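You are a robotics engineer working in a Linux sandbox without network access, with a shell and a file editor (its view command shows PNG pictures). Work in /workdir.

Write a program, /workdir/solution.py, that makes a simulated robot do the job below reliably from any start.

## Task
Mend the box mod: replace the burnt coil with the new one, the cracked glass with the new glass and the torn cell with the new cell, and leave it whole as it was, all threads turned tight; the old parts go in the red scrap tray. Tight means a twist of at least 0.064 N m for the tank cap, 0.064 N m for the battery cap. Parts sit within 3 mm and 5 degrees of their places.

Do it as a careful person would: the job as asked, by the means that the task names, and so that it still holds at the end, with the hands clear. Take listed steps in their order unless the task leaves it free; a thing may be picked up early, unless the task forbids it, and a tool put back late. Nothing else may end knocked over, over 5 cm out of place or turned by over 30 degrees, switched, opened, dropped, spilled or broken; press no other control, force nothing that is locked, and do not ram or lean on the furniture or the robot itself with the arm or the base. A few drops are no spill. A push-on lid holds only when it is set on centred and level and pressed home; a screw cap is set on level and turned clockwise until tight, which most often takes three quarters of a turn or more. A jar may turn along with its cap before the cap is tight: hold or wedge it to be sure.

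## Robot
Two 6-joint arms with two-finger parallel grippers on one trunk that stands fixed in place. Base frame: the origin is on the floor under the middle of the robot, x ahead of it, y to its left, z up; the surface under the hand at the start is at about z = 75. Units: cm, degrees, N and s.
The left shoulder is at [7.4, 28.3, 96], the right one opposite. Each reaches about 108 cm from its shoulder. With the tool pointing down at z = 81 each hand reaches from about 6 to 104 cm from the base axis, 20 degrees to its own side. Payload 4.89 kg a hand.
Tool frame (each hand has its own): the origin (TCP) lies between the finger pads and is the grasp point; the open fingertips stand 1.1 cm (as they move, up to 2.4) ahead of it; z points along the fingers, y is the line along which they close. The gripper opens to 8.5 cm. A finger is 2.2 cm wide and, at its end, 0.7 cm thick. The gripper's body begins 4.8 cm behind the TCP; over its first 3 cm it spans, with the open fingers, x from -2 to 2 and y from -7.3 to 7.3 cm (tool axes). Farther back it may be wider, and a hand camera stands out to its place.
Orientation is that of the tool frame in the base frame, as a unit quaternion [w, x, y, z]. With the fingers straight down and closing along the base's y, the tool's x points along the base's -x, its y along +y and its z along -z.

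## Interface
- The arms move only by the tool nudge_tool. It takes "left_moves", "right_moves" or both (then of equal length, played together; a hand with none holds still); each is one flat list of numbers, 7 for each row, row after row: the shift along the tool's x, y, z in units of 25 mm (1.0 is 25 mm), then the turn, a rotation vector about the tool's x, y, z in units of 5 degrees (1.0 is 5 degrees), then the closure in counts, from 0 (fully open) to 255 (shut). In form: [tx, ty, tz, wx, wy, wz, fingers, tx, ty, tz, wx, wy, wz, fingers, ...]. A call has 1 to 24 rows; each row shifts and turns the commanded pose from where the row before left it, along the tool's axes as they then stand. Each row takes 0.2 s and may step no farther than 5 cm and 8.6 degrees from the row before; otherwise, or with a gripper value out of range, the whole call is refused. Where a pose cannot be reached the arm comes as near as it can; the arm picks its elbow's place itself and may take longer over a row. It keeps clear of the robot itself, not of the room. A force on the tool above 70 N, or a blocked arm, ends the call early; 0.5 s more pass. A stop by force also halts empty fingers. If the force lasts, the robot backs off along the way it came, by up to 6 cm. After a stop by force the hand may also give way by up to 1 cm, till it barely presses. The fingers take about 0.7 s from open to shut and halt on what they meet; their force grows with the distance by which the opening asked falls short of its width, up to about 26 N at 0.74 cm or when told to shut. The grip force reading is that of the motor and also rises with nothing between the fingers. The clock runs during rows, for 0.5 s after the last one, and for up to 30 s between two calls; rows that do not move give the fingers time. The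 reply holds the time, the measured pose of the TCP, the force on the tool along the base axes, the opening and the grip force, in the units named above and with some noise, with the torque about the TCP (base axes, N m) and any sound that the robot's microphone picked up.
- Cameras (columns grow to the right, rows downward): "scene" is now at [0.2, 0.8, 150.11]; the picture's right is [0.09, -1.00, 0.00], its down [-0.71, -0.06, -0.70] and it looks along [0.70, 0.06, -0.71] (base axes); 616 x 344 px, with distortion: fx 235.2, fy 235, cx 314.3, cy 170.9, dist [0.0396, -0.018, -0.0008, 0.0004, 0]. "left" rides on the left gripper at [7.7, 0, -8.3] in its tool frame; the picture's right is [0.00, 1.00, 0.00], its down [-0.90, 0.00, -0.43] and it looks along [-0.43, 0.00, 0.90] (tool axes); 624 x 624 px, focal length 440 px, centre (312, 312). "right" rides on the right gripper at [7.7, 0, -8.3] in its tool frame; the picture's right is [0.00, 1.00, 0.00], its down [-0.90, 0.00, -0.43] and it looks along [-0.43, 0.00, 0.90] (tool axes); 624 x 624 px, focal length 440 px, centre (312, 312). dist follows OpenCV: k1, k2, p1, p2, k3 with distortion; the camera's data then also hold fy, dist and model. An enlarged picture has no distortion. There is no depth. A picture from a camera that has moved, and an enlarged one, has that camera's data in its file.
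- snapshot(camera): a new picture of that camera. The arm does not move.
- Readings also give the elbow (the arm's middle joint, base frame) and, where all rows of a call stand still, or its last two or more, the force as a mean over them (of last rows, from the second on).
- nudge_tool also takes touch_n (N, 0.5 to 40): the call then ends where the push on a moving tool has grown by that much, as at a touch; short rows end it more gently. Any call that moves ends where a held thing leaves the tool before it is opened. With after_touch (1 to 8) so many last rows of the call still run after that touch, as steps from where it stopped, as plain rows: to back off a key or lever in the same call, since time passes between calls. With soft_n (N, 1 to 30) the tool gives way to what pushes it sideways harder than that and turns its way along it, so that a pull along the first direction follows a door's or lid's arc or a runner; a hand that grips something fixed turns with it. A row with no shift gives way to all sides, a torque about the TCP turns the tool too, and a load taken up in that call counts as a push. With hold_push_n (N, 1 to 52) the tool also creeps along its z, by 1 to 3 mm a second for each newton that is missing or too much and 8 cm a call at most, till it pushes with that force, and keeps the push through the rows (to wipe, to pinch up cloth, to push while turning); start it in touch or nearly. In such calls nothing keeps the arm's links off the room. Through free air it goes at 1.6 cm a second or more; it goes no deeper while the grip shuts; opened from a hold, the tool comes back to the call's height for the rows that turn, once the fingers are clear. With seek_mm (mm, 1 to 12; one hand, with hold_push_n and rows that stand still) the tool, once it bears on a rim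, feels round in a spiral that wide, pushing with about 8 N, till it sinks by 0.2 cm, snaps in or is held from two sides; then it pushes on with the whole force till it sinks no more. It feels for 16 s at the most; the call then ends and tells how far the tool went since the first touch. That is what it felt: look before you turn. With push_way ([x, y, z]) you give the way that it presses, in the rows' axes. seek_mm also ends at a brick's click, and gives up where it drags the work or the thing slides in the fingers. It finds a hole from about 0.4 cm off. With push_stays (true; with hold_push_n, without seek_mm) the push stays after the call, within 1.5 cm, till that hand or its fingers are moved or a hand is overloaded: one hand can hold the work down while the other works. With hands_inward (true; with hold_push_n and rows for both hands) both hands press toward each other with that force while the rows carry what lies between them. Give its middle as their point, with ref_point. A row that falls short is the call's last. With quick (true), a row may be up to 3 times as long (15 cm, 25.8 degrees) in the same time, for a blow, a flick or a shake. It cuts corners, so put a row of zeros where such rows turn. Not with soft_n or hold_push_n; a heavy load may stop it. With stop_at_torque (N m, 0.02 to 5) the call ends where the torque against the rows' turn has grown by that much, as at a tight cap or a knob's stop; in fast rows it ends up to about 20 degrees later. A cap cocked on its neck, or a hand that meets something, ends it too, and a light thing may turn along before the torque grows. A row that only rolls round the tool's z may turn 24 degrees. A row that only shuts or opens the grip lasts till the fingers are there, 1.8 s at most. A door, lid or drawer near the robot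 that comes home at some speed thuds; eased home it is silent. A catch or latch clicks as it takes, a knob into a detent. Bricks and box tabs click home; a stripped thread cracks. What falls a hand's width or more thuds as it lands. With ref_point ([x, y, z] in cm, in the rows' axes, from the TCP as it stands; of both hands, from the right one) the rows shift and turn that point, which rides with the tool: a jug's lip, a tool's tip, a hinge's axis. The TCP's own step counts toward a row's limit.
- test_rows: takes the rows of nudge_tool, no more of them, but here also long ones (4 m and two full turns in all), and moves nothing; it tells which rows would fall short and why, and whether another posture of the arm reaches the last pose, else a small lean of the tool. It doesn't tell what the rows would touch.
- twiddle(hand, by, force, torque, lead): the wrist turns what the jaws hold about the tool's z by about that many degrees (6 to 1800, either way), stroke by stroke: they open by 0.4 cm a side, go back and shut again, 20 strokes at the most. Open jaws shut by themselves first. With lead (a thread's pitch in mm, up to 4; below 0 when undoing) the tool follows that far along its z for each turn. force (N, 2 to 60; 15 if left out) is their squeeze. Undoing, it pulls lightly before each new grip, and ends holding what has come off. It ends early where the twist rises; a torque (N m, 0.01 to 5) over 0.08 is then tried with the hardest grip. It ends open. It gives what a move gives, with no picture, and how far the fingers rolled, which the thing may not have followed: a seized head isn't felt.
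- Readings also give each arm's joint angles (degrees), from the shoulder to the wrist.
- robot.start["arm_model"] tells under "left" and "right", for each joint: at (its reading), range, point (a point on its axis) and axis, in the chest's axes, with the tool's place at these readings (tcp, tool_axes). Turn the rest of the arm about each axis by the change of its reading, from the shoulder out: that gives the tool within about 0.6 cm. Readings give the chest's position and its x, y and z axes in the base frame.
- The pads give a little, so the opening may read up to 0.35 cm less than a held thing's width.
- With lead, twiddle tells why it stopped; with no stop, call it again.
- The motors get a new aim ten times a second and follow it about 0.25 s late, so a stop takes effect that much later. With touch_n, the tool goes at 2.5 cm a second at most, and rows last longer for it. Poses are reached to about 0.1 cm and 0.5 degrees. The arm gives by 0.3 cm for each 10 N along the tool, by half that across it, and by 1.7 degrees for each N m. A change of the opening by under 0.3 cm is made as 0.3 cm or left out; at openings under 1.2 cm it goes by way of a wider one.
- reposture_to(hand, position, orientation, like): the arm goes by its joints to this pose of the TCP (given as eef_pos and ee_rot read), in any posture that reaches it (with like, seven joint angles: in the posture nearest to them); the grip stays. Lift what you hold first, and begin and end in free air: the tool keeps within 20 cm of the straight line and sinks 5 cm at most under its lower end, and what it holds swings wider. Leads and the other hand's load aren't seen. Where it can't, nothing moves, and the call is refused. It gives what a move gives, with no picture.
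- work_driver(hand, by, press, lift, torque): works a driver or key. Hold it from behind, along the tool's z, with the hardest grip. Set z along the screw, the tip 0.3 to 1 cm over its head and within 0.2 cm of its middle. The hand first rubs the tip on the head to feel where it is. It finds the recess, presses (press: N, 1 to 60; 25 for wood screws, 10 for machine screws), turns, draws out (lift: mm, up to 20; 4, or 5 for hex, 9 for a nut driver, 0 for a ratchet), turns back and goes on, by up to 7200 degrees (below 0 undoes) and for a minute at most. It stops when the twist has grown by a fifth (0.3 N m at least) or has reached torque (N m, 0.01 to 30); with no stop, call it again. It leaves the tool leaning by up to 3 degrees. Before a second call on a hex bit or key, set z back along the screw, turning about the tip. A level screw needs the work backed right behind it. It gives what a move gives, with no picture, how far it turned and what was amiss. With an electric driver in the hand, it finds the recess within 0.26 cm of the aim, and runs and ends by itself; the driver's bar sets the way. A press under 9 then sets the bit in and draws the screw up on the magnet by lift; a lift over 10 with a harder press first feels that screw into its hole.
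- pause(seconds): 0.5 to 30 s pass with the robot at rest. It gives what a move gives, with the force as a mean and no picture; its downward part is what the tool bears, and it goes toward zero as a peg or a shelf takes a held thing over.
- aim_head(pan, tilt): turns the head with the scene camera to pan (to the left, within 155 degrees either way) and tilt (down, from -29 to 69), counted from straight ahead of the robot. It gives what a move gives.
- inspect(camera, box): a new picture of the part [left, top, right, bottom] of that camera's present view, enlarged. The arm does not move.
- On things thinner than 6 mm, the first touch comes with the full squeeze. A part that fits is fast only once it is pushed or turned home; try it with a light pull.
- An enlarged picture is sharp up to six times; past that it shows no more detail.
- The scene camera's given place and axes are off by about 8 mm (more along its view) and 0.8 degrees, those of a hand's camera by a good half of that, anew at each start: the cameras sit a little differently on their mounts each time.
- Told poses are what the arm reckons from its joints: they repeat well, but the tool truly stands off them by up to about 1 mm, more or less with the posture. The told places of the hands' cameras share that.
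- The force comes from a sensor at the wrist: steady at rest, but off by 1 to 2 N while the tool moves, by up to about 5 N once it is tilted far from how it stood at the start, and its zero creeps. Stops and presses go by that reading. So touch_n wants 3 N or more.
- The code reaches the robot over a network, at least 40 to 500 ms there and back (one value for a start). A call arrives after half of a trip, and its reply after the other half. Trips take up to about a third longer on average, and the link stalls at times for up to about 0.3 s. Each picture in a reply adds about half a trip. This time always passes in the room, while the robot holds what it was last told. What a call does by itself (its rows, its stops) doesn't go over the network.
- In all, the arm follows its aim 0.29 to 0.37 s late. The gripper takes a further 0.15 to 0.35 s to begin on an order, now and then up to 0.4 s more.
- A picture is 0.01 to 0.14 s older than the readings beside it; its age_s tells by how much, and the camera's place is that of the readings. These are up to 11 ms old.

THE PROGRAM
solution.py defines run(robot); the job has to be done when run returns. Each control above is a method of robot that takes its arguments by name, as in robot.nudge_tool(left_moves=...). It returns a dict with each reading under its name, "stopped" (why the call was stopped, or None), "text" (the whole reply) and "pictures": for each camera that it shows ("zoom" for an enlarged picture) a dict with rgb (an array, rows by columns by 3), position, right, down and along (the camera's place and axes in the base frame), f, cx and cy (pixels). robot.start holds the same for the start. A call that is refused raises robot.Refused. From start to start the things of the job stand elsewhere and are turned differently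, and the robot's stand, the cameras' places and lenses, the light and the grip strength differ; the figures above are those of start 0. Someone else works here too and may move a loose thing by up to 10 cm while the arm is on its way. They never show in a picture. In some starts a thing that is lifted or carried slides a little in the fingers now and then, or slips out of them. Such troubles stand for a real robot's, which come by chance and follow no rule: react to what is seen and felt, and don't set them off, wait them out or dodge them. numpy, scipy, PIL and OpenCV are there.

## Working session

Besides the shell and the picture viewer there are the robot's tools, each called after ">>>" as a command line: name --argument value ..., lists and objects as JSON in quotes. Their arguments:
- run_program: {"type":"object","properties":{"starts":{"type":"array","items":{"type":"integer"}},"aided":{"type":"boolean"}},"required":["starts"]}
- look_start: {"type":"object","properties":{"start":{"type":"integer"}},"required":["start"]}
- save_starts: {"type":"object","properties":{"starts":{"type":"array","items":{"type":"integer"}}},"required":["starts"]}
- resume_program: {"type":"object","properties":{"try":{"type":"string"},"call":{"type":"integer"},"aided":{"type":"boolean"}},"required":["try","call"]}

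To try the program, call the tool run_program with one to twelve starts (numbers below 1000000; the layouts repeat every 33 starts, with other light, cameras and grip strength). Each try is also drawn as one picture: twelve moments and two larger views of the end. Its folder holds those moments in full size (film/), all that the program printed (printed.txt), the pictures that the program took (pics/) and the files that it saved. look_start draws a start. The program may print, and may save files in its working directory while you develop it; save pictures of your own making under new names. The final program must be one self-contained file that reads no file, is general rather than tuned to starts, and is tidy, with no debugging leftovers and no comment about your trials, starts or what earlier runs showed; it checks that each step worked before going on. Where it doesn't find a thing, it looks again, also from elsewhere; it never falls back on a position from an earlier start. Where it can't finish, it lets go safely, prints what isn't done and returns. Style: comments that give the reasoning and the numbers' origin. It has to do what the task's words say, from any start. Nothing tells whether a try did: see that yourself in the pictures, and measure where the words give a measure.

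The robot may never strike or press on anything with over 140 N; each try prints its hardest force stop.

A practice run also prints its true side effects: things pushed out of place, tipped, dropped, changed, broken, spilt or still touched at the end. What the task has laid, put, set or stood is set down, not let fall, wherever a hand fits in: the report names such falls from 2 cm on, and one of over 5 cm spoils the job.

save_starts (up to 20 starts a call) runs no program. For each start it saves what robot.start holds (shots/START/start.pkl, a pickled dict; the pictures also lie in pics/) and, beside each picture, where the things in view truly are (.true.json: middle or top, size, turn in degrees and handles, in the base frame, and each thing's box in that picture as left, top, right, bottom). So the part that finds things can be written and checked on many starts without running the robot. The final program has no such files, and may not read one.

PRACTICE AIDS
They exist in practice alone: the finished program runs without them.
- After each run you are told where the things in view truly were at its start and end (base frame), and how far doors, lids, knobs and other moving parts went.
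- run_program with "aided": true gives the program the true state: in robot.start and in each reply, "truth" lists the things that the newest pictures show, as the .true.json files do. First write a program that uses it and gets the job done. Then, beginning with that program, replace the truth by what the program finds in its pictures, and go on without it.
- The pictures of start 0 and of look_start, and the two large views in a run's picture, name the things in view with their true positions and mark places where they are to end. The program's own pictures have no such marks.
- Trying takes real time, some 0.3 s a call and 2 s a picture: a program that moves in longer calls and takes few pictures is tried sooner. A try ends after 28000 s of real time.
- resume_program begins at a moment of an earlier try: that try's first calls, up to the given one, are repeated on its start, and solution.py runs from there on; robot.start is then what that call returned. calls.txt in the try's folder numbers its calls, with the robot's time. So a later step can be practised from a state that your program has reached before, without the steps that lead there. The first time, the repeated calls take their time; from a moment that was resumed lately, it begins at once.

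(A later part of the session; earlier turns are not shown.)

```bash
cd /workdir; cat src/50_bench.py src/60_looking.py
```

```text
# ---------------------------------------------------------------- what is known of the bench

TANK, BATTERY = 1.9, -1.9       # the two stations along the mod's y
PATIENCE = 3600                 # s; the steps add up to about a third of this
LOOKOUT = 17.0                  # over the table, the fingertips clear the whole mod (14.9)


def endwise(held):
    """Whether the jaws close on a part's two ends."""
    return abs(held.z[1]) > 0.7


class Part:
    """A loose part.  It is on the mod (seated), in a hand (arm, held) or was last seen at `pose`."""

    def __init__(self, name, shape, station, height, depth, way_out, seated=False):
        self.name, self.shape, self.seated = name, shape, seated
        self.home = Pose((0, station, height))      # its middle, in the mod's axes
        self.depth = depth                          # how far the fingertips reach down from its top
        self.way_out = way_out                      # how far it has to rise to be clear of the mod
        self.width = 2 * shape.radius
        self.pose = self.arm = self.held = None
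        self.last_place = None                      # where to begin looking once it is lost
        self.undone = 0                             # of a cap: degrees turned back from tight
        self.balked = []                            # the tool's poses from which it could not be taken

    def span(self, held):
        """Its size between the jaws."""
        return 2 * self.shape.half if endwise(held) else self.width

    def lose(self, place):
        if self.arm:
            self.arm.part = None
        self.pose = self.arm = self.held = None
        self.seated, self.last_place = False, np.array(place)


class Bench:
    """Where all things are believed to be, and how a hand gets about among them."""

    def __init__(self, robot):
        self.robot = robot
        readings = dict(robot.start)
        self.arms = [Arm(robot, name, readings) for name in ("left", "right")]
        self.table = 75.0       # as told; measured again on the mod
        self.mod = None
        self.blocks = {}        # holder and tray, with their poses
        # Heights are those of the whole mod as measured in pictures.  The fingertips stop just short of
        # what lies under a part, and a part's way out is the length by which it overlaps its neighbours.
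        self.tank_cap = Part("tank cap", TANK_CAP, TANK, 13.0, 2.5, 1.2, seated=True)
        self.battery_cap = Part("battery cap", BATTERY_CAP, BATTERY, 9.45, 1.5, 1.8, seated=True)
        coil, glass, cell = (TANK, 10.2, 1.25, 1.0), (TANK, 10.9, 1.6, 2.0), (BATTERY, 6.85, 1.2, 5.1)
        self.old_coil = Part("burnt coil", OLD_COIL, *coil, seated=True)
        self.old_glass = Part("cracked glass", OLD_GLASS, *glass, seated=True)
        self.old_cell = Part("torn cell", OLD_CELL, *cell, seated=True)
        self.new_coil = Part("new coil", NEW_COIL, *coil)
        self.new_glass = Part("new glass", NEW_GLASS, *glass)
        self.new_cell = Part("new cell", NEW_CELL, *cell)
        self.caps = [self.tank_cap, self.battery_cap]
        self.parts = self.caps + [self.old_coil, self.old_glass, self.old_cell,
                                  self.new_coil, self.new_glass, self.new_cell]

    def check_time(self):
        if self.arms[0].readings["time_s"] > PATIENCE:
            raise Trouble("the job takes too long")

    def place_of(self, part):
        return part.arm.pose @ part.held if part.arm else self.mod @ part.home if part.seated else part.pose

    def mod_members(self):
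        """What shows of the mod besides its body, as (shape, pose in the mod's axes)."""
        fixed = [(CRADLE, Pose()), (TANK_BASE, Pose((0, TANK, 9.1))), (COLLAR, Pose((0, BATTERY, 8.5)))]
        return fixed + [(part.shape, part.home) for part in self.parts if part.seated and not part.arm]

    def things(self):
        """All that stands on the table, as (shape, pose)."""
        found = list(self.blocks.items()) + [(part.shape, part.pose) for part in self.parts if part.pose]
        if self.mod:
            found += [(shape, self.mod @ at) for shape, at in [(BODY, Pose())] + self.mod_members()]
        return found

    def solids(self, without=()):
        return [solid for shape, pose in self.things() if shape not in without for solid in shape.solids(pose)]

    def screens(self, arm, tool, without=()):
        """What may stand between a hand's camera and the thing it looks at."""
        things = self.things() + ([(arm.part.shape, tool @ arm.part.held)] if arm.part else [])
        return gripper(tool, arm.opening, whole=False) + [
            solid for shape, pose in things if shape not in without for solid in shape.solids(pose)]

    def levels(self, point):
        """The heights on which a thing near this point may rest; the first stands for both table and mat."""
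        tops = [TRAY_FLOOR if shape is TRAY else shape.high for shape, pose in self.things()
                if isinstance(shape, Block) and shape.covers(pose, point, 1.5)]
        return [self.table + top for top in [MAT / 2] + tops]

    # Getting about.

    def outline(self, arm):
        """Points on a hand and its load, in the tool's axes."""
        return hull(gripper(Pose(), arm.opening) + (arm.part.shape.solids(arm.part.held) if arm.part else []))

    def lifted(self, arm, pose, outline, height):
        """The pose with nothing lower than `height` over the table, drawn in as far as the reach asks."""
        return arm.drawn_in(pose.raised(max(0, self.table + height - (pose @ outline)[:, 2].min())))

    def travel(self, arm, goal):
        """Only one arm is over the work at a time."""
        for other in self.arms:
            if other is not arm:
                self.park(other)
        self.fly(arm, goal)

    def fly(self, arm, goal):
        """Up, across and down; high enough for any loose part (8.2, a cell on the holder) and for the mod."""
        outline, solids = self.outline(arm), self.solids()
        for height in (9.5, 12, 14.5, LOOKOUT + 0.5, LOOKOUT + 3):
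            up, over = (self.lifted(arm, pose, outline, height) for pose in (arm.pose, goal))
            if all(clearance(pose @ outline, solids) > 1.5 for pose in arm.path(up, over, 2.0)):
                break
        # Rows add up their small errors, so a long way may need a second, short one.
        for route in ((up, over, goal), (goal,)):
            stopped = arm.move(*route)
            self.check_grip(arm)
            if stopped:
                raise Mishap(f"the {arm.name} hand was stopped on its way")
            if np.linalg.norm(arm.pose.p - goal.p) < 0.6 and angle_between(arm.pose.x, goal.x) < 3:
                return
        raise Mishap(f"the {arm.name} hand did not get to its place")

    def park(self, arm):
        """Back beside the trunk, clear of the other arm and of the head camera's view."""
        spot = Pose((44, 50 * arm.side, self.table + 28), downward(0))
        if np.linalg.norm(arm.pose.p - spot.p) > 2:
            self.fly(arm, spot)

    def check_grip(self, arm):
        """Empty fingers go on to the opening asked and bear no force there, while a full hold has 20 N or more.

        The thinnest part is 1.2 wide.  A light hold is made firmer by the least step that the fingers make."""
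        part = arm.part
        if part and arm.read("grasp_force") < 10 and arm.asked > part.span(part.held) - 0.5:
            arm.fingers(arm.asked - 0.35)
        if part and (arm.opening < 0.6 or arm.read("grasp_force") < 5):
            part.lose(self.place_of(part).p)
            arm.fingers(part.width + 0.6)
            raise Mishap(f"the {part.name} is not in the fingers")


# ---------------------------------------------------------------- looking

def spiral(centre, spacing, rings):
    """The centre, then rings of points about `spacing` apart round it."""
    return [centre + spacing * ring * heading(angle)
            for ring in range(rings + 1) for angle in np.linspace(0, 360, max(1, 6 * ring), endpoint=False)]


def best_trials(scores, trials, apart, count):
    """The indices of the best trials that lie at least `apart` from one another."""
    scores, best = scores.copy(), []
    for _ in range(count):
        best.append(np.argmax(scores))
        scores[np.linalg.norm((trials - trials[best[-1]]) / apart, axis=1) < 1] = -1
    return best


def slide_onto(views, shape, pose, spread, blur, count=1):
    """The level shifts of a pose, within `spread`, that the pictures bear out best."""
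    steps = np.arange(-spread, spread + 0.01, 2 * blur)
    shifts = grid(steps, steps, [0])
    # Of two equal matches the nearer one wins.
    scores = sum(likeness(views, shape, pose, blur, shifts)) - 0.02 * np.linalg.norm(shifts, axis=1)
    return [pose.shifted(shift) for shift in shifts[best_trials(scores, shifts, 3 * blur, count)]]


def still_shows(found, paint):
    """Where a part is expected, a clear outline will do, or about half of it with some of its colour.

    The mat's pattern alone matches about 0.3 of any outline."""
    return found > 0.6 or found > 0.45 and paint > 0.15


def fit_resting(view, shape, known):
    """Where a part is that should rest within 0.8 of a known pose, or None."""
    starts = [known] + slide_onto([view], shape, known, 0.8, 0.03, 6)
    pose, found, paint = best_fit([view], shape, starts, (0.1, 0.1, 0.02, 1, 1, 3 * flat(known.z)))
    if not still_shows(found, paint):
        return None
    # Along the line of sight it is put nearest to the known place, whose height is twice as sure as the rest.
    ray, weights = unit(pose.p - view.camera.p), np.array([1, 1, 4])
    return pose.shifted(ray * (weights * ray @ (known.p - pose.p)) / (weights @ ray ** 2))


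def fit_hold(view, shape, known):
    """Where a held part is: it may have slid along the pads, and then also swung between them.

    One picture tells little of depth and swing, so each fit keeps those it starts from.  A small round part
    matches its picture in several ways; a slide, and more so a swing, has to fit clearly better to be believed."""
    tool, ray = view.tool, unit(known.p - view.camera.p)
    axes = np.array([unit(np.cross(tool.y, ray)), tool.y, ray]).T
    lever = known.p - tool @ (1.8 * Z)      # it swings about the pads' last centimetre, which is all that holds it
    starts = [(0, known)]
    for slides, swings, count, cost in (((-0.5, 0.55), [0], 2, 0.05), ((0.25, 1), range(-21, 22, 3), 5, 0.15)):
        trials = grid(np.arange(*slides, 0.05), swings)
        turns = Rotation.from_rotvec(trials[:, 1:] * tool.y, degrees=True).as_matrix()
        shifts = trials[:, :1] * tool.z + turns @ lever - lever
        scores = np.dot((1, 0.5), likeness([view], shape, known, 0.03, shifts, turns))
        starts += [(cost, Pose(known.p + shifts[i], turns[i] @ known.R))
                   for i in best_trials(scores, trials, (0.22, 8), count)]
    fits = []
    for cost, start in starts:
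        pose, found = fit_edges([view], shape.edges, start, (0.05, 0, 0.015, 0, 0.3, 0), CLOSELY, axes)
        fits.append((found + np.dot((1, 0.6), likeness([view], shape, pose, 0.015))[0] - cost, pose))
    return max(fits, key=lambda fit: fit[0])[1]


class Lookout(Bench):
    """Finds things and measures them again."""

    def glance(self, arm, point, radius, subject=()):
        """A picture from where the hand is; what is known to stand in the way is noted with it."""
        view = arm.view(point, radius)
        view.arm, view.screens = arm, self.screens(arm, view.tool, subject)
        return view

    def look(self, point, radius, subject=(), beside=None):
        """A picture from above, by the arm and from the side that show the point best.

        With `beside`, the same arm looks from 30 degrees or more beside that view, which gives depth."""
        self.check_time()
        probes = point + np.r_[circle(0, 0.7 * radius, 1)[0], np.zeros((2, 3))]
        busy = [beside.arm] if beside else [arm for arm in self.arms if arm.part]
        options = []
        for arm in busy or self.arms:
            outline = self.outline(arm)
            for yaw in range(-150, 151, 15):
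                # The point comes to lie a little ahead of the fingers, in the middle of the picture.
                over = Pose(point - 3.3 * heading(yaw), downward(yaw))
                pose = self.lifted(arm, over, outline, max(LOOKOUT, 2 * radius))
                camera = pose @ arm.mount
                ahead = camera.inverse() @ probes
                seen = (np.abs(ahead[:, :2]) < 0.68 * ahead[:, 2:]).all(1)      # the picture ends at 312 / 440
                seen &= ~hidden(probes, camera.p, self.screens(arm, pose, subject))
                # A free view counts most; the other terms favour an easy posture and a short way.
                cost = (30 * (1 - seen.mean()) + abs(yaw) / 60 + flat(pose.p - over.p) / 3 + arm.across(pose)
                        + np.linalg.norm(arm.pose.p - pose.p) / 25 + np.linalg.norm(arm.pose.x - pose.x))
                if beside:
                    cost += max(0, 30 - angle_between(camera.p - point, beside.camera.p - point))
                if arm.reaches(pose):
                    options.append((cost, arm, pose))
        _, arm, pose = min(options, key=lambda option: option[0])
        self.travel(arm, pose)
        if not arm.part and arm.asked < OPEN:
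            arm.fingers(OPEN)
        return self.glance(arm, point, radius, subject)

    def look_twice(self, point, radius, subject):
        first = self.look(point, radius, subject)
        return [first, self.look(point, radius, subject, first)]

    def overview(self, pan):
        """The head camera's picture of the table at arm's length; good to about 4 cm."""
        for arm in self.arms:
            self.park(arm)
        self.arms[0].note(self.robot.aim_head(pan=pan, tilt=42))
        picture = self.robot.inspect(camera="scene", box=[188, 104, 428, 240])["pictures"]["zoom"]
        axes = np.array([picture["right"], picture["down"], picture["along"]]).T
        return View(picture, Pose(picture["position"], axes))

    def calibrate(self, arm, x):
        """Both pads have to show against a plain ground: the bare table in front of the work.

        With under three quarters of their edges found, the hand tries another place."""
        for side, yaw in ((35, 90), (20, 90), (30, 135)):
            self.travel(arm, Pose((x, side * arm.side, self.table + 19), downward(yaw * arm.side)))
            if arm.calibrate() > 0.75:
                return
        raise Trouble(f"the {arm.name} camera does not make out its fingers")

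    def survey(self):
        """Finds the mod by its teal body, and beside it the holder, the tray and the new parts."""
        for pan in (0, 30, -30):
            scene = self.overview(pan)
            # The card behind the work shows teal too, but out of the arms' reach.
            for rough in [p for _, p in patches(scene, "teal", 2.5, self.table + 6.5) if flat(p) < 105][:2]:
                for arm in self.arms:
                    if arm.mount is TOLD_MOUNT:
                        self.calibrate(arm, rough[0] - 19)
                if self.find_mod(rough):
                    for block in (TRAY, HOLDER):
                        # Both stand on the mod's mat; farther off there are other red and blue things.
                        spots = [p for _, p in patches(scene, block.colour, 4.5, self.table + 1.5)]
                        self.find_block(block, next((p for p in spots if flat(p - rough) < 38), rough))
                    for part in (self.new_cell, self.new_glass, self.new_coil):
                        if not part.pose:
                            self.seek(part, self.blocks[HOLDER].p)
                    return True
        raise Trouble("the mod was not found")

    # The mod.

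    def mod_model(self):
        model = Assembly(self.mod_members(), BODY.solids(Pose()))
        return model, [BODY] + [shape for shape, _ in model.members]

    def find_mod(self, rough):
        """Tries the mod's outline at all yaws; its first fit also gives the table's height.

        Many of its edges are dark on dark, so a share of 0.42 ends the search, and 0.33 is the least."""
        model, subject = self.mod_model()
        doubt = 0.3, 0.3, 0 if self.mod else 0.3, 0, 0, 3
        for _, body in patches(self.look(rough, 12, subject), "teal", 2.5, self.table + 6.5)[:1]:
            views = self.look_twice(body + 2.5 * Z, 7, subject)
            best = 0.33
            for yaw in sorted(range(-176, 181, 8), key=abs):
                mod, = slide_onto(views, model, Pose((*body[:2], self.table), turn(Z, yaw)), 2.6, 0.1)
                mod, found = fit_edges(views, model.edges, mod, doubt, (0.4, 0.2, 0.1, 0.06, 0.04))
                if found > best:
                    best, self.mod, self.table = found, mod, mod.p[2]
                if found > 0.42:
                    break
            if best > 0.33:
                return True
        return False

    def check_mod(self, view):
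        """Measures the mod again from close by, which also takes out the arm's own error in that posture.

        If it is not there, it is sought as far off as someone may have moved it (10)."""
        model, subject = self.mod_model()
        view.screens = self.screens(view.arm, view.tool, subject)
        mod, = slide_onto([view], model, self.mod, 0.3, 0.04)
        mod, found = fit_edges([view], model.edges, mod, (0.1, 0.1, 0, 0, 0, 0.5), CLOSELY)
        if found > 0.25:
            self.mod = mod
            return
        if not any(self.find_mod(point + 6.5 * Z) for point in spiral(self.mod.p, 12, 1)):
            raise Trouble("the mod was lost from sight")
        raise Mishap("the mod was not where it had been")

    # Holder and tray.

    def fit_block(self, block, view, pose):
        """Tells whether a block's top edges show near a pose, with its colour just inside them."""
        pose, found = fit_edges([view], block.edges, pose, (0.5, 0.5, 0, 0, 0, 4), (0.7, 0.4, 0.2, 0.1))
        inner = (pose @ (view.visible(block.edges, pose) * (0.93, 0.93, 1))).reshape(-1, 3)
        if found < 0.5 or view.sample(colour_map(view, block.colour), view.project(inner)).mean() < 0.6:
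            return False
        # A shift beyond the fit's error is a real one, and what lay on the block has gone along.
        before = self.blocks.get(block, pose)
        if flat(pose.p - before.p) > 0.6:
            for part in self.parts:
                if part.pose and block.covers(before, part.pose.p, 0):
                    part.pose = pose @ before.inverse() @ part.pose
        self.blocks[block] = pose
        return True

    def find_block(self, block, around):
        """Takes the rectangle round the largest patch of its colour, and fits its top edges from there.

        A patch of the wrong size may be cut by the picture's border, so the next look is aimed at it."""
        for point in spiral(np.array([around[0], around[1], self.table + 1.5]), 14, 2):
            for _ in range(3):
                view = self.look(point, 12, [block])
                mask = np.uint8(colour_map(view, block.colour) > 0.5)
                outlines = cv2.findContours(mask, cv2.RETR_EXTERNAL, cv2.CHAIN_APPROX_NONE)[0]
                outline = max(outlines, key=cv2.contourArea, default=None)
                if outline is None or cv2.contourArea(outline) < 10 * view.scale(point) ** 2:
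                    break
                rim = view.on_level(outline[:, 0], self.table + block.high)
                middle, sides, yaw = cv2.minAreaRect(np.float32(rim[:, :2]))
                yaw += 90 * (sides[0] > sides[1])
                if block in self.blocks and self.blocks[block].x @ heading(yaw) < 0:
                    yaw += 180
                pose = Pose((*middle, self.table), turn(Z, yaw))
                misfit = np.abs(np.sort(sides) - (2 * block.x, 2 * block.y)).max()
                if misfit < 1.5 and self.fit_block(block, view, pose):
                    return
                point = pose.p + 1.5 * Z
        raise Trouble(f"the {'scrap tray' if block is TRAY else 'parts holder'} was not found")

    # Loose parts.

    def note_pose(self, part, pose):
        """Glass has no top; a tilt of under 3 degrees is the fit's, as the part rests on a flat."""
        if part.shape.hollow and pose.z[2] < -0.7:
            pose = pose @ FLIP
        resting = np.sign(pose.z[2]) * Z if abs(pose.z[2]) > 0.7 else pose.z * (1, 1, 0)
        if angle_between(pose.z, resting) < 3:
            pose = Pose(pose.p, turn(swing(pose.z, resting), 1) @ pose.R)
        part.pose = pose

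    def identify(self, part, point, levels):
        """Looks closely at a place from two sides; tells whether the part is there."""
        shape = part.shape
        views = self.look_twice(point, shape.half + 2.5, [shape])
        # A patch farther off lies at the pictures' borders, where too little shows to be sure of.
        spots = [p for _, p in patches(views[0], shape.colour, 1.3, point[2]) if flat(p - point) < 3]
        point = min(spots, key=lambda p: flat(p - point), default=point)
        # It stands or lies, or else leans on something.
        fits = (search(views, shape, point, levels, tilts) for tilts in ((0, 90, 180), (30, 50, 70, 110, 130, 150)))
        pose = next((pose for pose, found, paint in fits if found > shape.plain and paint > 0.3), None)
        if not pose:
            return False
        # These two have the same outline both ways up.
        mark = {self.new_coil: ports_show, self.battery_cap: bore_shows}.get(part)
        if mark and mark(views, pose @ FLIP) > mark(views, pose):
            pose = pose @ FLIP
        self.note_pose(part, pose)
        return True

    def find(self, part):
        """Looks for a lost part: on its own station if it was near that, where it last rested, then all round."""
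        place, home = part.last_place, self.mod @ part.home.p
        if flat(place - home) < 4:
            part.seated = self.height_on_mod(part) < 0.5
            foot = home[2] - part.shape.half
            if part.seated or self.identify(part, home + 0.5 * Z, [foot + 0.4, foot + part.way_out]):
                return
        levels = self.levels(place)
        if place[2] < levels[-1] + 2 * part.shape.half and self.identify(part, place, levels):
            return
        # It may have been moved along with what it lay on.
        for block, pose in list(self.blocks.items()):
            if block.covers(pose, place, 1) and not self.fit_block(block, self.look(pose.p + Z, 12, [block]), pose):
                self.find_block(block, pose.p)
        self.seek(part, place)

    def seek(self, part, around):
        """Searches outward from a place, trying the patches of the part's colour on the table and on the cradle.

        The looks overlap, each 24 across and 15 from the next, and reach out to about 40."""
        tried = [other.pose.p for other in self.parts if other.pose]
        for tile in spiral(np.array([*around[:2], self.table + 1.5]), 15, 2):
            view = self.look(tile, 12)
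            if part.shape.colour == TRAY.colour:
                view.screens += Block.solids(TRAY, self.blocks[TRAY])
            low, high = ([point for _, point in patches(view, part.shape.colour, 1.3, self.table + level + 1.7)[:8]
                          if all(flat(point - other) > 1.5 for other in tried)] for level in (MAT, CRADLE.high))
            high = [point for point in high if CRADLE.covers(self.mod, point, 0.5)]
            for point in low[:1] + high[:1] + low[1:3]:
                if self.identify(part, point, self.levels(point)):
                    return
                tried.append(point)
        raise Trouble(f"the {part.name} was not found")

    def height_on_mod(self, part, arm=None):
        """How far a part stands over its place on the mod; endless if three looks don't show it there."""
        shape, view = part.shape, None
        for _ in range(3):
            top = self.mod @ part.home.p + shape.half * Z
            view = self.glance(arm, top, 4) if arm and not view else self.look(top, 5, beside=view)
            self.check_mod(view)
            view.screens = self.screens(view.arm, view.tool, [shape])
            # A loose part may lean aside by its play, up to 0.15 for the cell in its bay.
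            home = self.mod @ part.home
            aside = heading(bearing(view.camera.p - home.p) + 90)
            shifts = grid(np.arange(-0.15, 0.16, 0.03), np.arange(-0.2, 0.9, 0.04)) @ np.array([aside, Z])
            pose = home.shifted(shifts[np.argmax(sum(likeness([view], shape, home, 0.03, shifts)))])
            pose, found = fit_edges([view], shape.edges, pose, (0.02, 0.02, 0.05, 0, 0, 0), (0.06, 0.04, 0.03))
            if still_shows(found, likeness([view], shape, pose, 0.03)[1][0]):
                return pose.p[2] - home.p[2]
        return np.inf

    def check_part(self, part, arm=None):
        """One look at a part, at the height where it is known to rest."""
        subject = part.pose.p, part.shape.half + 2, [part.shape]
        view = self.glance(arm, *subject) if arm else self.look(*subject)
        pose = fit_resting(view, part.shape, part.pose)
        if not pose or pose.z[2] > 0.7 and upside_down(view, part.shape, pose):
            part.lose(part.pose.p)
            raise Mishap(f"the {part.name} is not as it was")
        self.note_pose(part, pose)

    def check_hold(self, part):
        """Measures how a part sits in the fingers."""
        view = part.arm.view(self.place_of(part).p, part.shape.half + 1.5)
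        part.held = view.tool.inverse() @ fit_hold(view, part.shape, view.tool @ part.held)
```

```bash
cd /workdir; cat src/70_handling.py
```

```text
# ---------------------------------------------------------------- taking up and setting down
# A grip is the tool's pose in the part's axes: downward(spin, tilt) with the closing line square
# to the part's axis.  Tilt 0 comes from its top, 90 from its side, 180 from its foot.

SPARE = 0.55                    # room between the part and each open finger
UPRIGHT, LYING, INVERTED = (0,), (90, -90), (180,)      # turns of a set down part against the upright
LEANS = -42, 56                 # beyond these the camera or the wrist comes down on the table


def make_grip(part, spin, tilt, gap=0.12):
    """Within 30 degrees of the axis a part is taken by its end, else by its side."""
    R, tip = downward(spin, tilt), tip_ahead(part.width)
    along = np.cos(np.radians(tilt))
    if abs(along) > 0.85:
        # From an end, the pads lap over it by the part's depth.
        return Pose(np.sign(along) * (part.shape.half - part.depth / 2) * Z - (tip - part.depth / 2) * R[:, 2], R)
    # From the side, the pads' deepest corner stops `gap` short of the far side, so that it clears the
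    # table when the part lies; the other corner stays 0.3 or more over it when the part stands.
    past_axis = part.shape.radius - gap - PAD * abs(along)
    return Pose(past_axis * unit(R[:, 2] * (1, 1, 0)) - 0.2 * along * Z - tip * R[:, 2], R)


def make_end_grip(part, spin, lean, side):
    """For a part that lies against a wall: the jaws take it by its ends, the pads' corner 0.15 over the table."""
    R = turn(Z, spin + lean) @ np.array([-Y * side, Z * side, -X]).T
    past_axis = (part.shape.radius - 0.15 - PAD * abs(np.sin(np.radians(lean)))) / np.cos(np.radians(lean))
    return Pose((past_axis - tip_ahead(2 * part.shape.half)) * R[:, 2], R)


def tilt_of(held):
    """The tilt of the grip in which a part is held."""
    return bearing([-held.z[2], held.z[0]])


class Handler(Lookout):
    """Plans grips and places, takes parts up and sets them down."""

    def station_yaw(self):
        """At the mod the fingers close across it, and the camera looks over the lower station."""
        return bearing(self.mod.y)

    def grips(self, part, cramped):
        """Ways to hold a part as it now rests, each with a cost for being awkward; more where it is cramped.

        A lying part that is taken with the hand leaning by up to 50 degrees is stood up by leaning the other way."""
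        pose = self.place_of(part)
        if part.seated:
            return [(0, make_grip(part, self.station_yaw() - bearing(pose.x), 0))]
        if abs(pose.z[2]) > 0.94:       # it stands, within 20 degrees
            leans = (0, 10, -10, 22, -22, -40, 50) + cramped * (-75, 75)
            return [(abs(lean) / 8, make_grip(part, spin, lean + 180 * (pose.z[2] < 0)))
                    for spin, lean in grid(range(0, 360, 15), leans)]
        # A roll about the part's axis gains reach; the finger on the low side then needs more room.
        up, outside = bearing(pose.R.T @ Z), part.shape.radius + SPARE + 0.7
        tilts = [side * (90 + lean) for side in (1, -1) for lean in (0, 12, 25, 38, 50, -12, -25, -38, -50)]
        shifts = np.array([0] + cramped * [1, -1]) * (part.shape.half - 0.7)
        found = [(abs(abs(tilt) - 90) / 8 + abs(roll) / 2 + 2 * abs(shift),
                  make_grip(part, up + roll + 180 * (tilt < 0), tilt,
                            0.12 + outside * np.sin(np.radians(abs(roll)))).raised(shift))
                 for tilt, roll, shift in grid(tilts, (0, 5, -5, 10, -10), shifts)]
        for lean, side, shift in grid((0, 10, -10, 20, -20), (1, -1), (0, 0.6, -0.6)) if cramped else ():
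            found.append((abs(lean) / 8 + 2 * abs(shift), make_end_grip(part, up, lean, side) @ Pose(shift * X)))
        return found

    def room(self, arm, pose, outline, solids, rise):
        """How far a hand keeps from other things at a pose and on its way up; below zero where it can't be had."""
        lean = np.degrees(np.arcsin(np.clip(pose.x[2], -1, 1)))
        if not (pose.z[2] < 0 and LEANS[0] < lean < LEANS[1] and arm.reaches(pose.raised(rise))):
            return -1
        # The joints' housings are 6 in radius; things behind the work stand up to 10 high.
        joints = arm.wrist(pose)
        if (joints[:, 2] < self.table + np.where(joints[:, 0] > self.mod.p[0] + 6, 18, 9)).any():
            return -1
        way_up = [pose.raised(0.25)] + [arm.drawn_in(pose.raised(height)) for height in (rise + 3, rise + 7)]
        return min(clearance(np.concatenate([step @ outline for step in way_up]), solids, 1),
                   clearance(joints, solids) - 6.5)

    def strain(self, arm, pose):
        """A cost for a nearly straight arm, a wound up wrist, or a reach across the trunk."""
        stretch, roll = arm.posture(pose)
        return max(0, stretch - 76) + abs(roll) / 60 + arm.across(pose)

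    def in_sight(self, part, eye, solids):
        """Whether enough of a part shows past the solids to be measured."""
        return part.seated or hidden(hull(part.shape.solids(part.pose)), eye, solids).mean() < 0.4

    def open_grips(self, part, cramped, ignored=()):
        """The arms, grips and openings for which there is room, the easiest first; a near miss costs most.

        Grips like one that has failed are left out, and so are blind ones unless it is cramped."""
        pose, solids = self.place_of(part), self.solids([other.shape for other in (part, *ignored)])
        rise = part.way_out + 0.4 if part.seated else 2.0
        options, outlines = [], {}
        for (cost, grip), arm in itertools.product(self.grips(part, cramped), self.arms):
            tool, opening = pose @ grip, part.span(grip.inverse()) + 2 * (0.3 if cramped else SPARE)
            if any(flat(tool.p - old.p) < 2 and np.abs(tool.R - old.R).max() < 0.3 for old in part.balked):
                continue
            if opening not in outlines:
                outlines[opening] = hull(gripper(Pose(), opening))
            room = self.room(arm, tool, outlines[opening], solids, rise)
            if room > (0.05 if cramped else 0.12):
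                blind = not self.in_sight(part, arm.drawn_in(tool.raised(3.5)) @ arm.mount.p, solids)
                cost += 12 * max(0, 1 - room) + 8 * blind
                cost += self.strain(arm, tool) + np.linalg.norm(arm.pose.p - pose.p) / 25
                if cramped or not blind:
                    options.append((cost, arm, grip, opening))
        return [option[1:] for option in sorted(options, key=lambda option: option[0])]

    def choose_grip(self, part, aims, cramped):
        """The easiest arm, grip and opening that lead to the first aim that can be had at all, or None."""
        options = self.open_grips(part, cramped)
        for aim in aims:
            hopeless = set()        # grips that differ only by their spin lead to the same places
            for arm, grip, opening in options:
                held = grip.inverse()
                kind = arm.name, *np.round([*held.z, held.p[0]], 1)
                if kind not in hopeless and aim(part, arm, held):
                    return arm, grip, opening
                hopeless.add(kind)
        return None

    def get_at(self, part, aims):
        """A grip for a part.  If loose parts within the hand's width leave none, the nearest is put aside."""
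        def distance(other):
            return flat(other.pose.p - self.place_of(part).p)

        near = [other for other in self.parts if other is not part and other.pose and distance(other) < 12]
        for cramped in (False, True):
            choice = self.choose_grip(part, aims, cramped)
            if choice:
                return choice
            if near and self.open_grips(part, cramped, near):
                self.clear_away(sorted(near, key=distance))
        if part.balked:
            part.balked.clear()
            raise Mishap(f"all grips for the {part.name} have failed once")
        raise Trouble(f"no hand can get at the {part.name}")

    def clear_away(self, parts):
        """Moves the first of the parts that can be had to the bare table; the step then begins anew."""
        aims = [self.in_front(UPRIGHT, -1), self.in_front(LYING + INVERTED, -1)]
        for cramped, part in itertools.product((False, True), parts):
            choice = self.choose_grip(part, aims, cramped)
            if choice:
                self.close_on(part, *choice)
                self.lift(part, 2.0)
                self.set_down(part, aims)
                raise Mishap(f"the {part.name} was in the way")

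    # Aims: each gives the tool's pose at which a held part has arrived, or None.

    def on_mod(self, part, arm, held):
        """Only a part that hangs straight (within half of the 5 degrees allowed) and deep in the pads is put on."""
        slid = held.p - make_grip(part, 0, 0).inverse().p
        if endwise(held) or abs(tilt_of(held)) > 2.5 or np.abs(slid).max() > 0.35:
            return None
        R = downward(self.station_yaw(), tilt_of(held))
        pose = Pose((self.mod @ part.home).p - R @ held.p, R)
        return pose if arm.reaches(pose.raised(part.way_out + 0.4)) else None

    def on_spots(self, spots, attitudes, elbow_room, for_good=False):
        """An aim: at rest on one of the spots, the earlier the better, and `elbow_room` from other things.

        The fingertips may stand lower than the part by `slack`, which it then has to drop."""
        margin = min(0.5, elbow_room)

        def aim(part, arm, held, slack=0.05):
            outline = hull(gripper(Pose(), part.span(held) + 2 * SPARE) + part.shape.solids(held))
            solids, options = self.solids([part.shape]), []
            for attitude in set(attitudes) & set(LYING) if endwise(held) else attitudes:
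                lean, lying = 0 if endwise(held) else wrap(tilt_of(held) - attitude), attitude in LYING
                height = part.shape.radius if lying else part.shape.half
                tips = Box(Pose(R=downward(0, lean)), (-PAD, 0, 0), (PAD, 0, tip_ahead(part.span(held)))).points(5)
                foot = (downward(0, lean) @ held.p)[2] - height
                if not LEANS[0] < lean < LEANS[1] or tips[:, 2].min() < foot - slack:
                    continue
                for order, spot in enumerate(spots):
                    if clearance(spot[None] + (0.5 + height) * Z, solids) < part.shape.radius + elbow_room:
                        continue
                    # Laid crosswise, a part can be taken up again with the hand leaning to either side.
                    for yaw in range(-165, 181, 15) if for_good or not lying else (0,) if endwise(held) else (90, -90):
                        R = downward(yaw, lean)
                        pose = Pose(spot + height * Z - R @ held.p, R)
                        options.append((order / 2 + abs(lean) / 10 + self.strain(arm, pose)
                                        + np.linalg.norm(arm.pose.x - pose.x), pose))
            options.sort(key=lambda option: option[0])
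            return next((pose for _, pose in options if self.room(arm, pose, outline, solids, 3.0) > margin), None)
        return aim

    def in_front(self, attitudes, side=1):
        """An aim: on the bare table in front of the mod, where both arms reach.

        The spots lie off the mat and well back from the table's edge; what waits long goes to the other `side`."""
        spots = [self.mod.p + (-x, y, 0) for x, y in grid((14, 18, 22), range(-20, 21, 4))]
        spots = [spot for spot in spots if all(arm.reaches(Pose(spot + 17 * Z, downward(0))) for arm in self.arms)]
        spots.sort(key=lambda spot: flat(spot - self.mod.p - (-16, 7 * side, 0)))
        return self.on_spots(spots, attitudes, 6.0)

    def in_tray(self, part, arm, held, slack=0.05):
        """An aim: the small parts share the tray's outer half; the cell, unsteady on its foot, is laid in the rest."""
        tray, tall = self.blocks[TRAY], part.shape.half > 3 * part.shape.radius
        outward = np.sign(tray.y @ (tray.p - self.mod.p))
        rows = (-2.9, -1.5, 0, 1.5, 2.9) if tall else (4.5, 1.5, 3, 0)
        spots = [tray @ (x, y * outward, TRAY_FLOOR) for y, x in grid(rows, (0, 0.7, -0.7) + (2, -2) * (not tall))]
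        attitudes = LYING if tall else UPRIGHT + INVERTED + LYING
        return self.on_spots(spots, attitudes, 0.3, for_good=True)(part, arm, held, slack)

    # The moves themselves.

    def close_on(self, part, arm, grip, opening):
        """Brings a hand round a part and closes it, after a last look: from just over it, if it shows from there.

        The way down ends at a touch of 4 N, just over the force sensor's error in motion."""
        pose = self.place_of(part)
        top = max(solid.points(9)[:, 2].max() for solid in part.shape.solids(pose))
        rise = top + 1.5 - ((pose @ grip) @ hull(gripper(Pose(), opening)))[:, 2].min()
        over = arm.drawn_in((pose @ grip).raised(rise))
        blind = not self.in_sight(part, over @ arm.mount.p, self.solids([part.shape]))
        if blind:
            self.check_part(part)
        self.travel(arm, over)
        arm.fingers(opening)
        if part.seated:
            self.check_mod(self.glance(arm, (pose.p[0], pose.p[1], top), 4))
        else:
            part.balked.append(pose @ grip)     # until the part is in the fingers
            if not blind:
                self.check_part(part, arm)
        arm.unloaded = arm.read("contact_force")[2]
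        pose = self.place_of(part)
        goal = pose @ grip
        if not arm.move(arm.drawn_in(goal.raised(rise - 1.2)), touch_n=6):
            arm.move(goal, step=0.2, touch_n=4)
        if arm.pose.p[2] > goal.p[2] + 0.35:
            arm.move(arm.drawn_in(goal.raised(rise)))
            if not part.seated:
                part.lose(pose.p)
            raise Mishap(f"the fingers met something over the {part.name}")
        arm.settle(Pose((*goal.p[:2], arm.pose.p[2]), goal.R))
        # The jaws draw the part into their middle plane.  Glass is spared their whole force.
        held = arm.pose.inverse() @ pose
        part.held = Pose(held.p * (1, 0, 1), grip.R.T if endwise(held) else downward(0, tilt_of(held)).T)
        arm.fingers(part.span(held) - 0.25 if part.shape.hollow else 0)
        part.arm, arm.part, part.pose = arm, part, None
        self.check_grip(arm)
        part.balked.clear()

    def lift(self, part, rise):
        arm = part.arm
        arm.move(arm.pose.raised(rise), step=0.4, touch_n=15)
        part.seated = False
        self.check_grip(arm)

    def let_go(self, part):
        """Opens and rises straight up till the fingers are clear of the part's top."""
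        arm, pose = part.arm, self.place_of(part)
        part.arm = arm.part = None
        arm.fingers(part.span(part.held) + 2 * SPARE)
        top = max(solid.points(9)[:, 2].max() for solid in part.shape.solids(pose))
        clear = arm.pose.raised(top + 0.5 - (arm.pose @ self.outline(arm))[:, 2].min())
        arm.move(arm.drawn_in(clear), arm.drawn_in(clear.raised(1.5)), step=1.0)
        return pose

    def destination(self, part, aims):
        """Where a held part can be set down, by the first aim that can be had, else any way on the bare table.

        Returns the tool's pose there, one over it, and whether that is in the tray.  A part that has slid
        up between the pads may have to drop, but by no more than 1.2."""
        for slack, aim in itertools.product((0.25, 1.2), aims + [self.in_front(UPRIGHT + INVERTED + LYING)]):
            goal, in_tray = aim(part, part.arm, part.held, slack), aim == self.in_tray
            if goal:
                return goal, part.arm.drawn_in(goal.raised(5 if in_tray else 3)), in_tray
        raise Trouble(f"there is no room to set the {part.name} down")

    def set_down(self, part, aims):
        """Sets a held part down by touch; hold and tray are looked at first, which may change the plan."""
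        arm = part.arm
        goal, over, in_tray = self.destination(part, aims)
        for _ in range(4):
            self.travel(arm, over)
            if in_tray and not self.fit_block(TRAY, self.glance(arm, goal.p, 12, [TRAY]), self.blocks[TRAY]):
                self.find_block(TRAY, self.blocks[TRAY].p)
            self.check_hold(part)
            goal, over, in_tray = self.destination(part, aims)
            if flat(over.p - arm.pose.p) < 1.5 and angle_between(over.x, arm.pose.x) < 10:
                break
        else:
            self.travel(arm, over)
        if not arm.move(goal.raised(1.0), step=0.5, touch_n=4):
            arm.move(goal.raised(-0.8), step=0.12, touch_n=3)
        self.check_grip(arm)
        # The part now rests on what was under the spot, whatever it has slid in the fingers.
        height = (goal @ part.held).p[2]
        pose = self.let_go(part)
        self.note_pose(part, Pose((*pose.p[:2], height), pose.R))
        self.check_part(part, arm)
```

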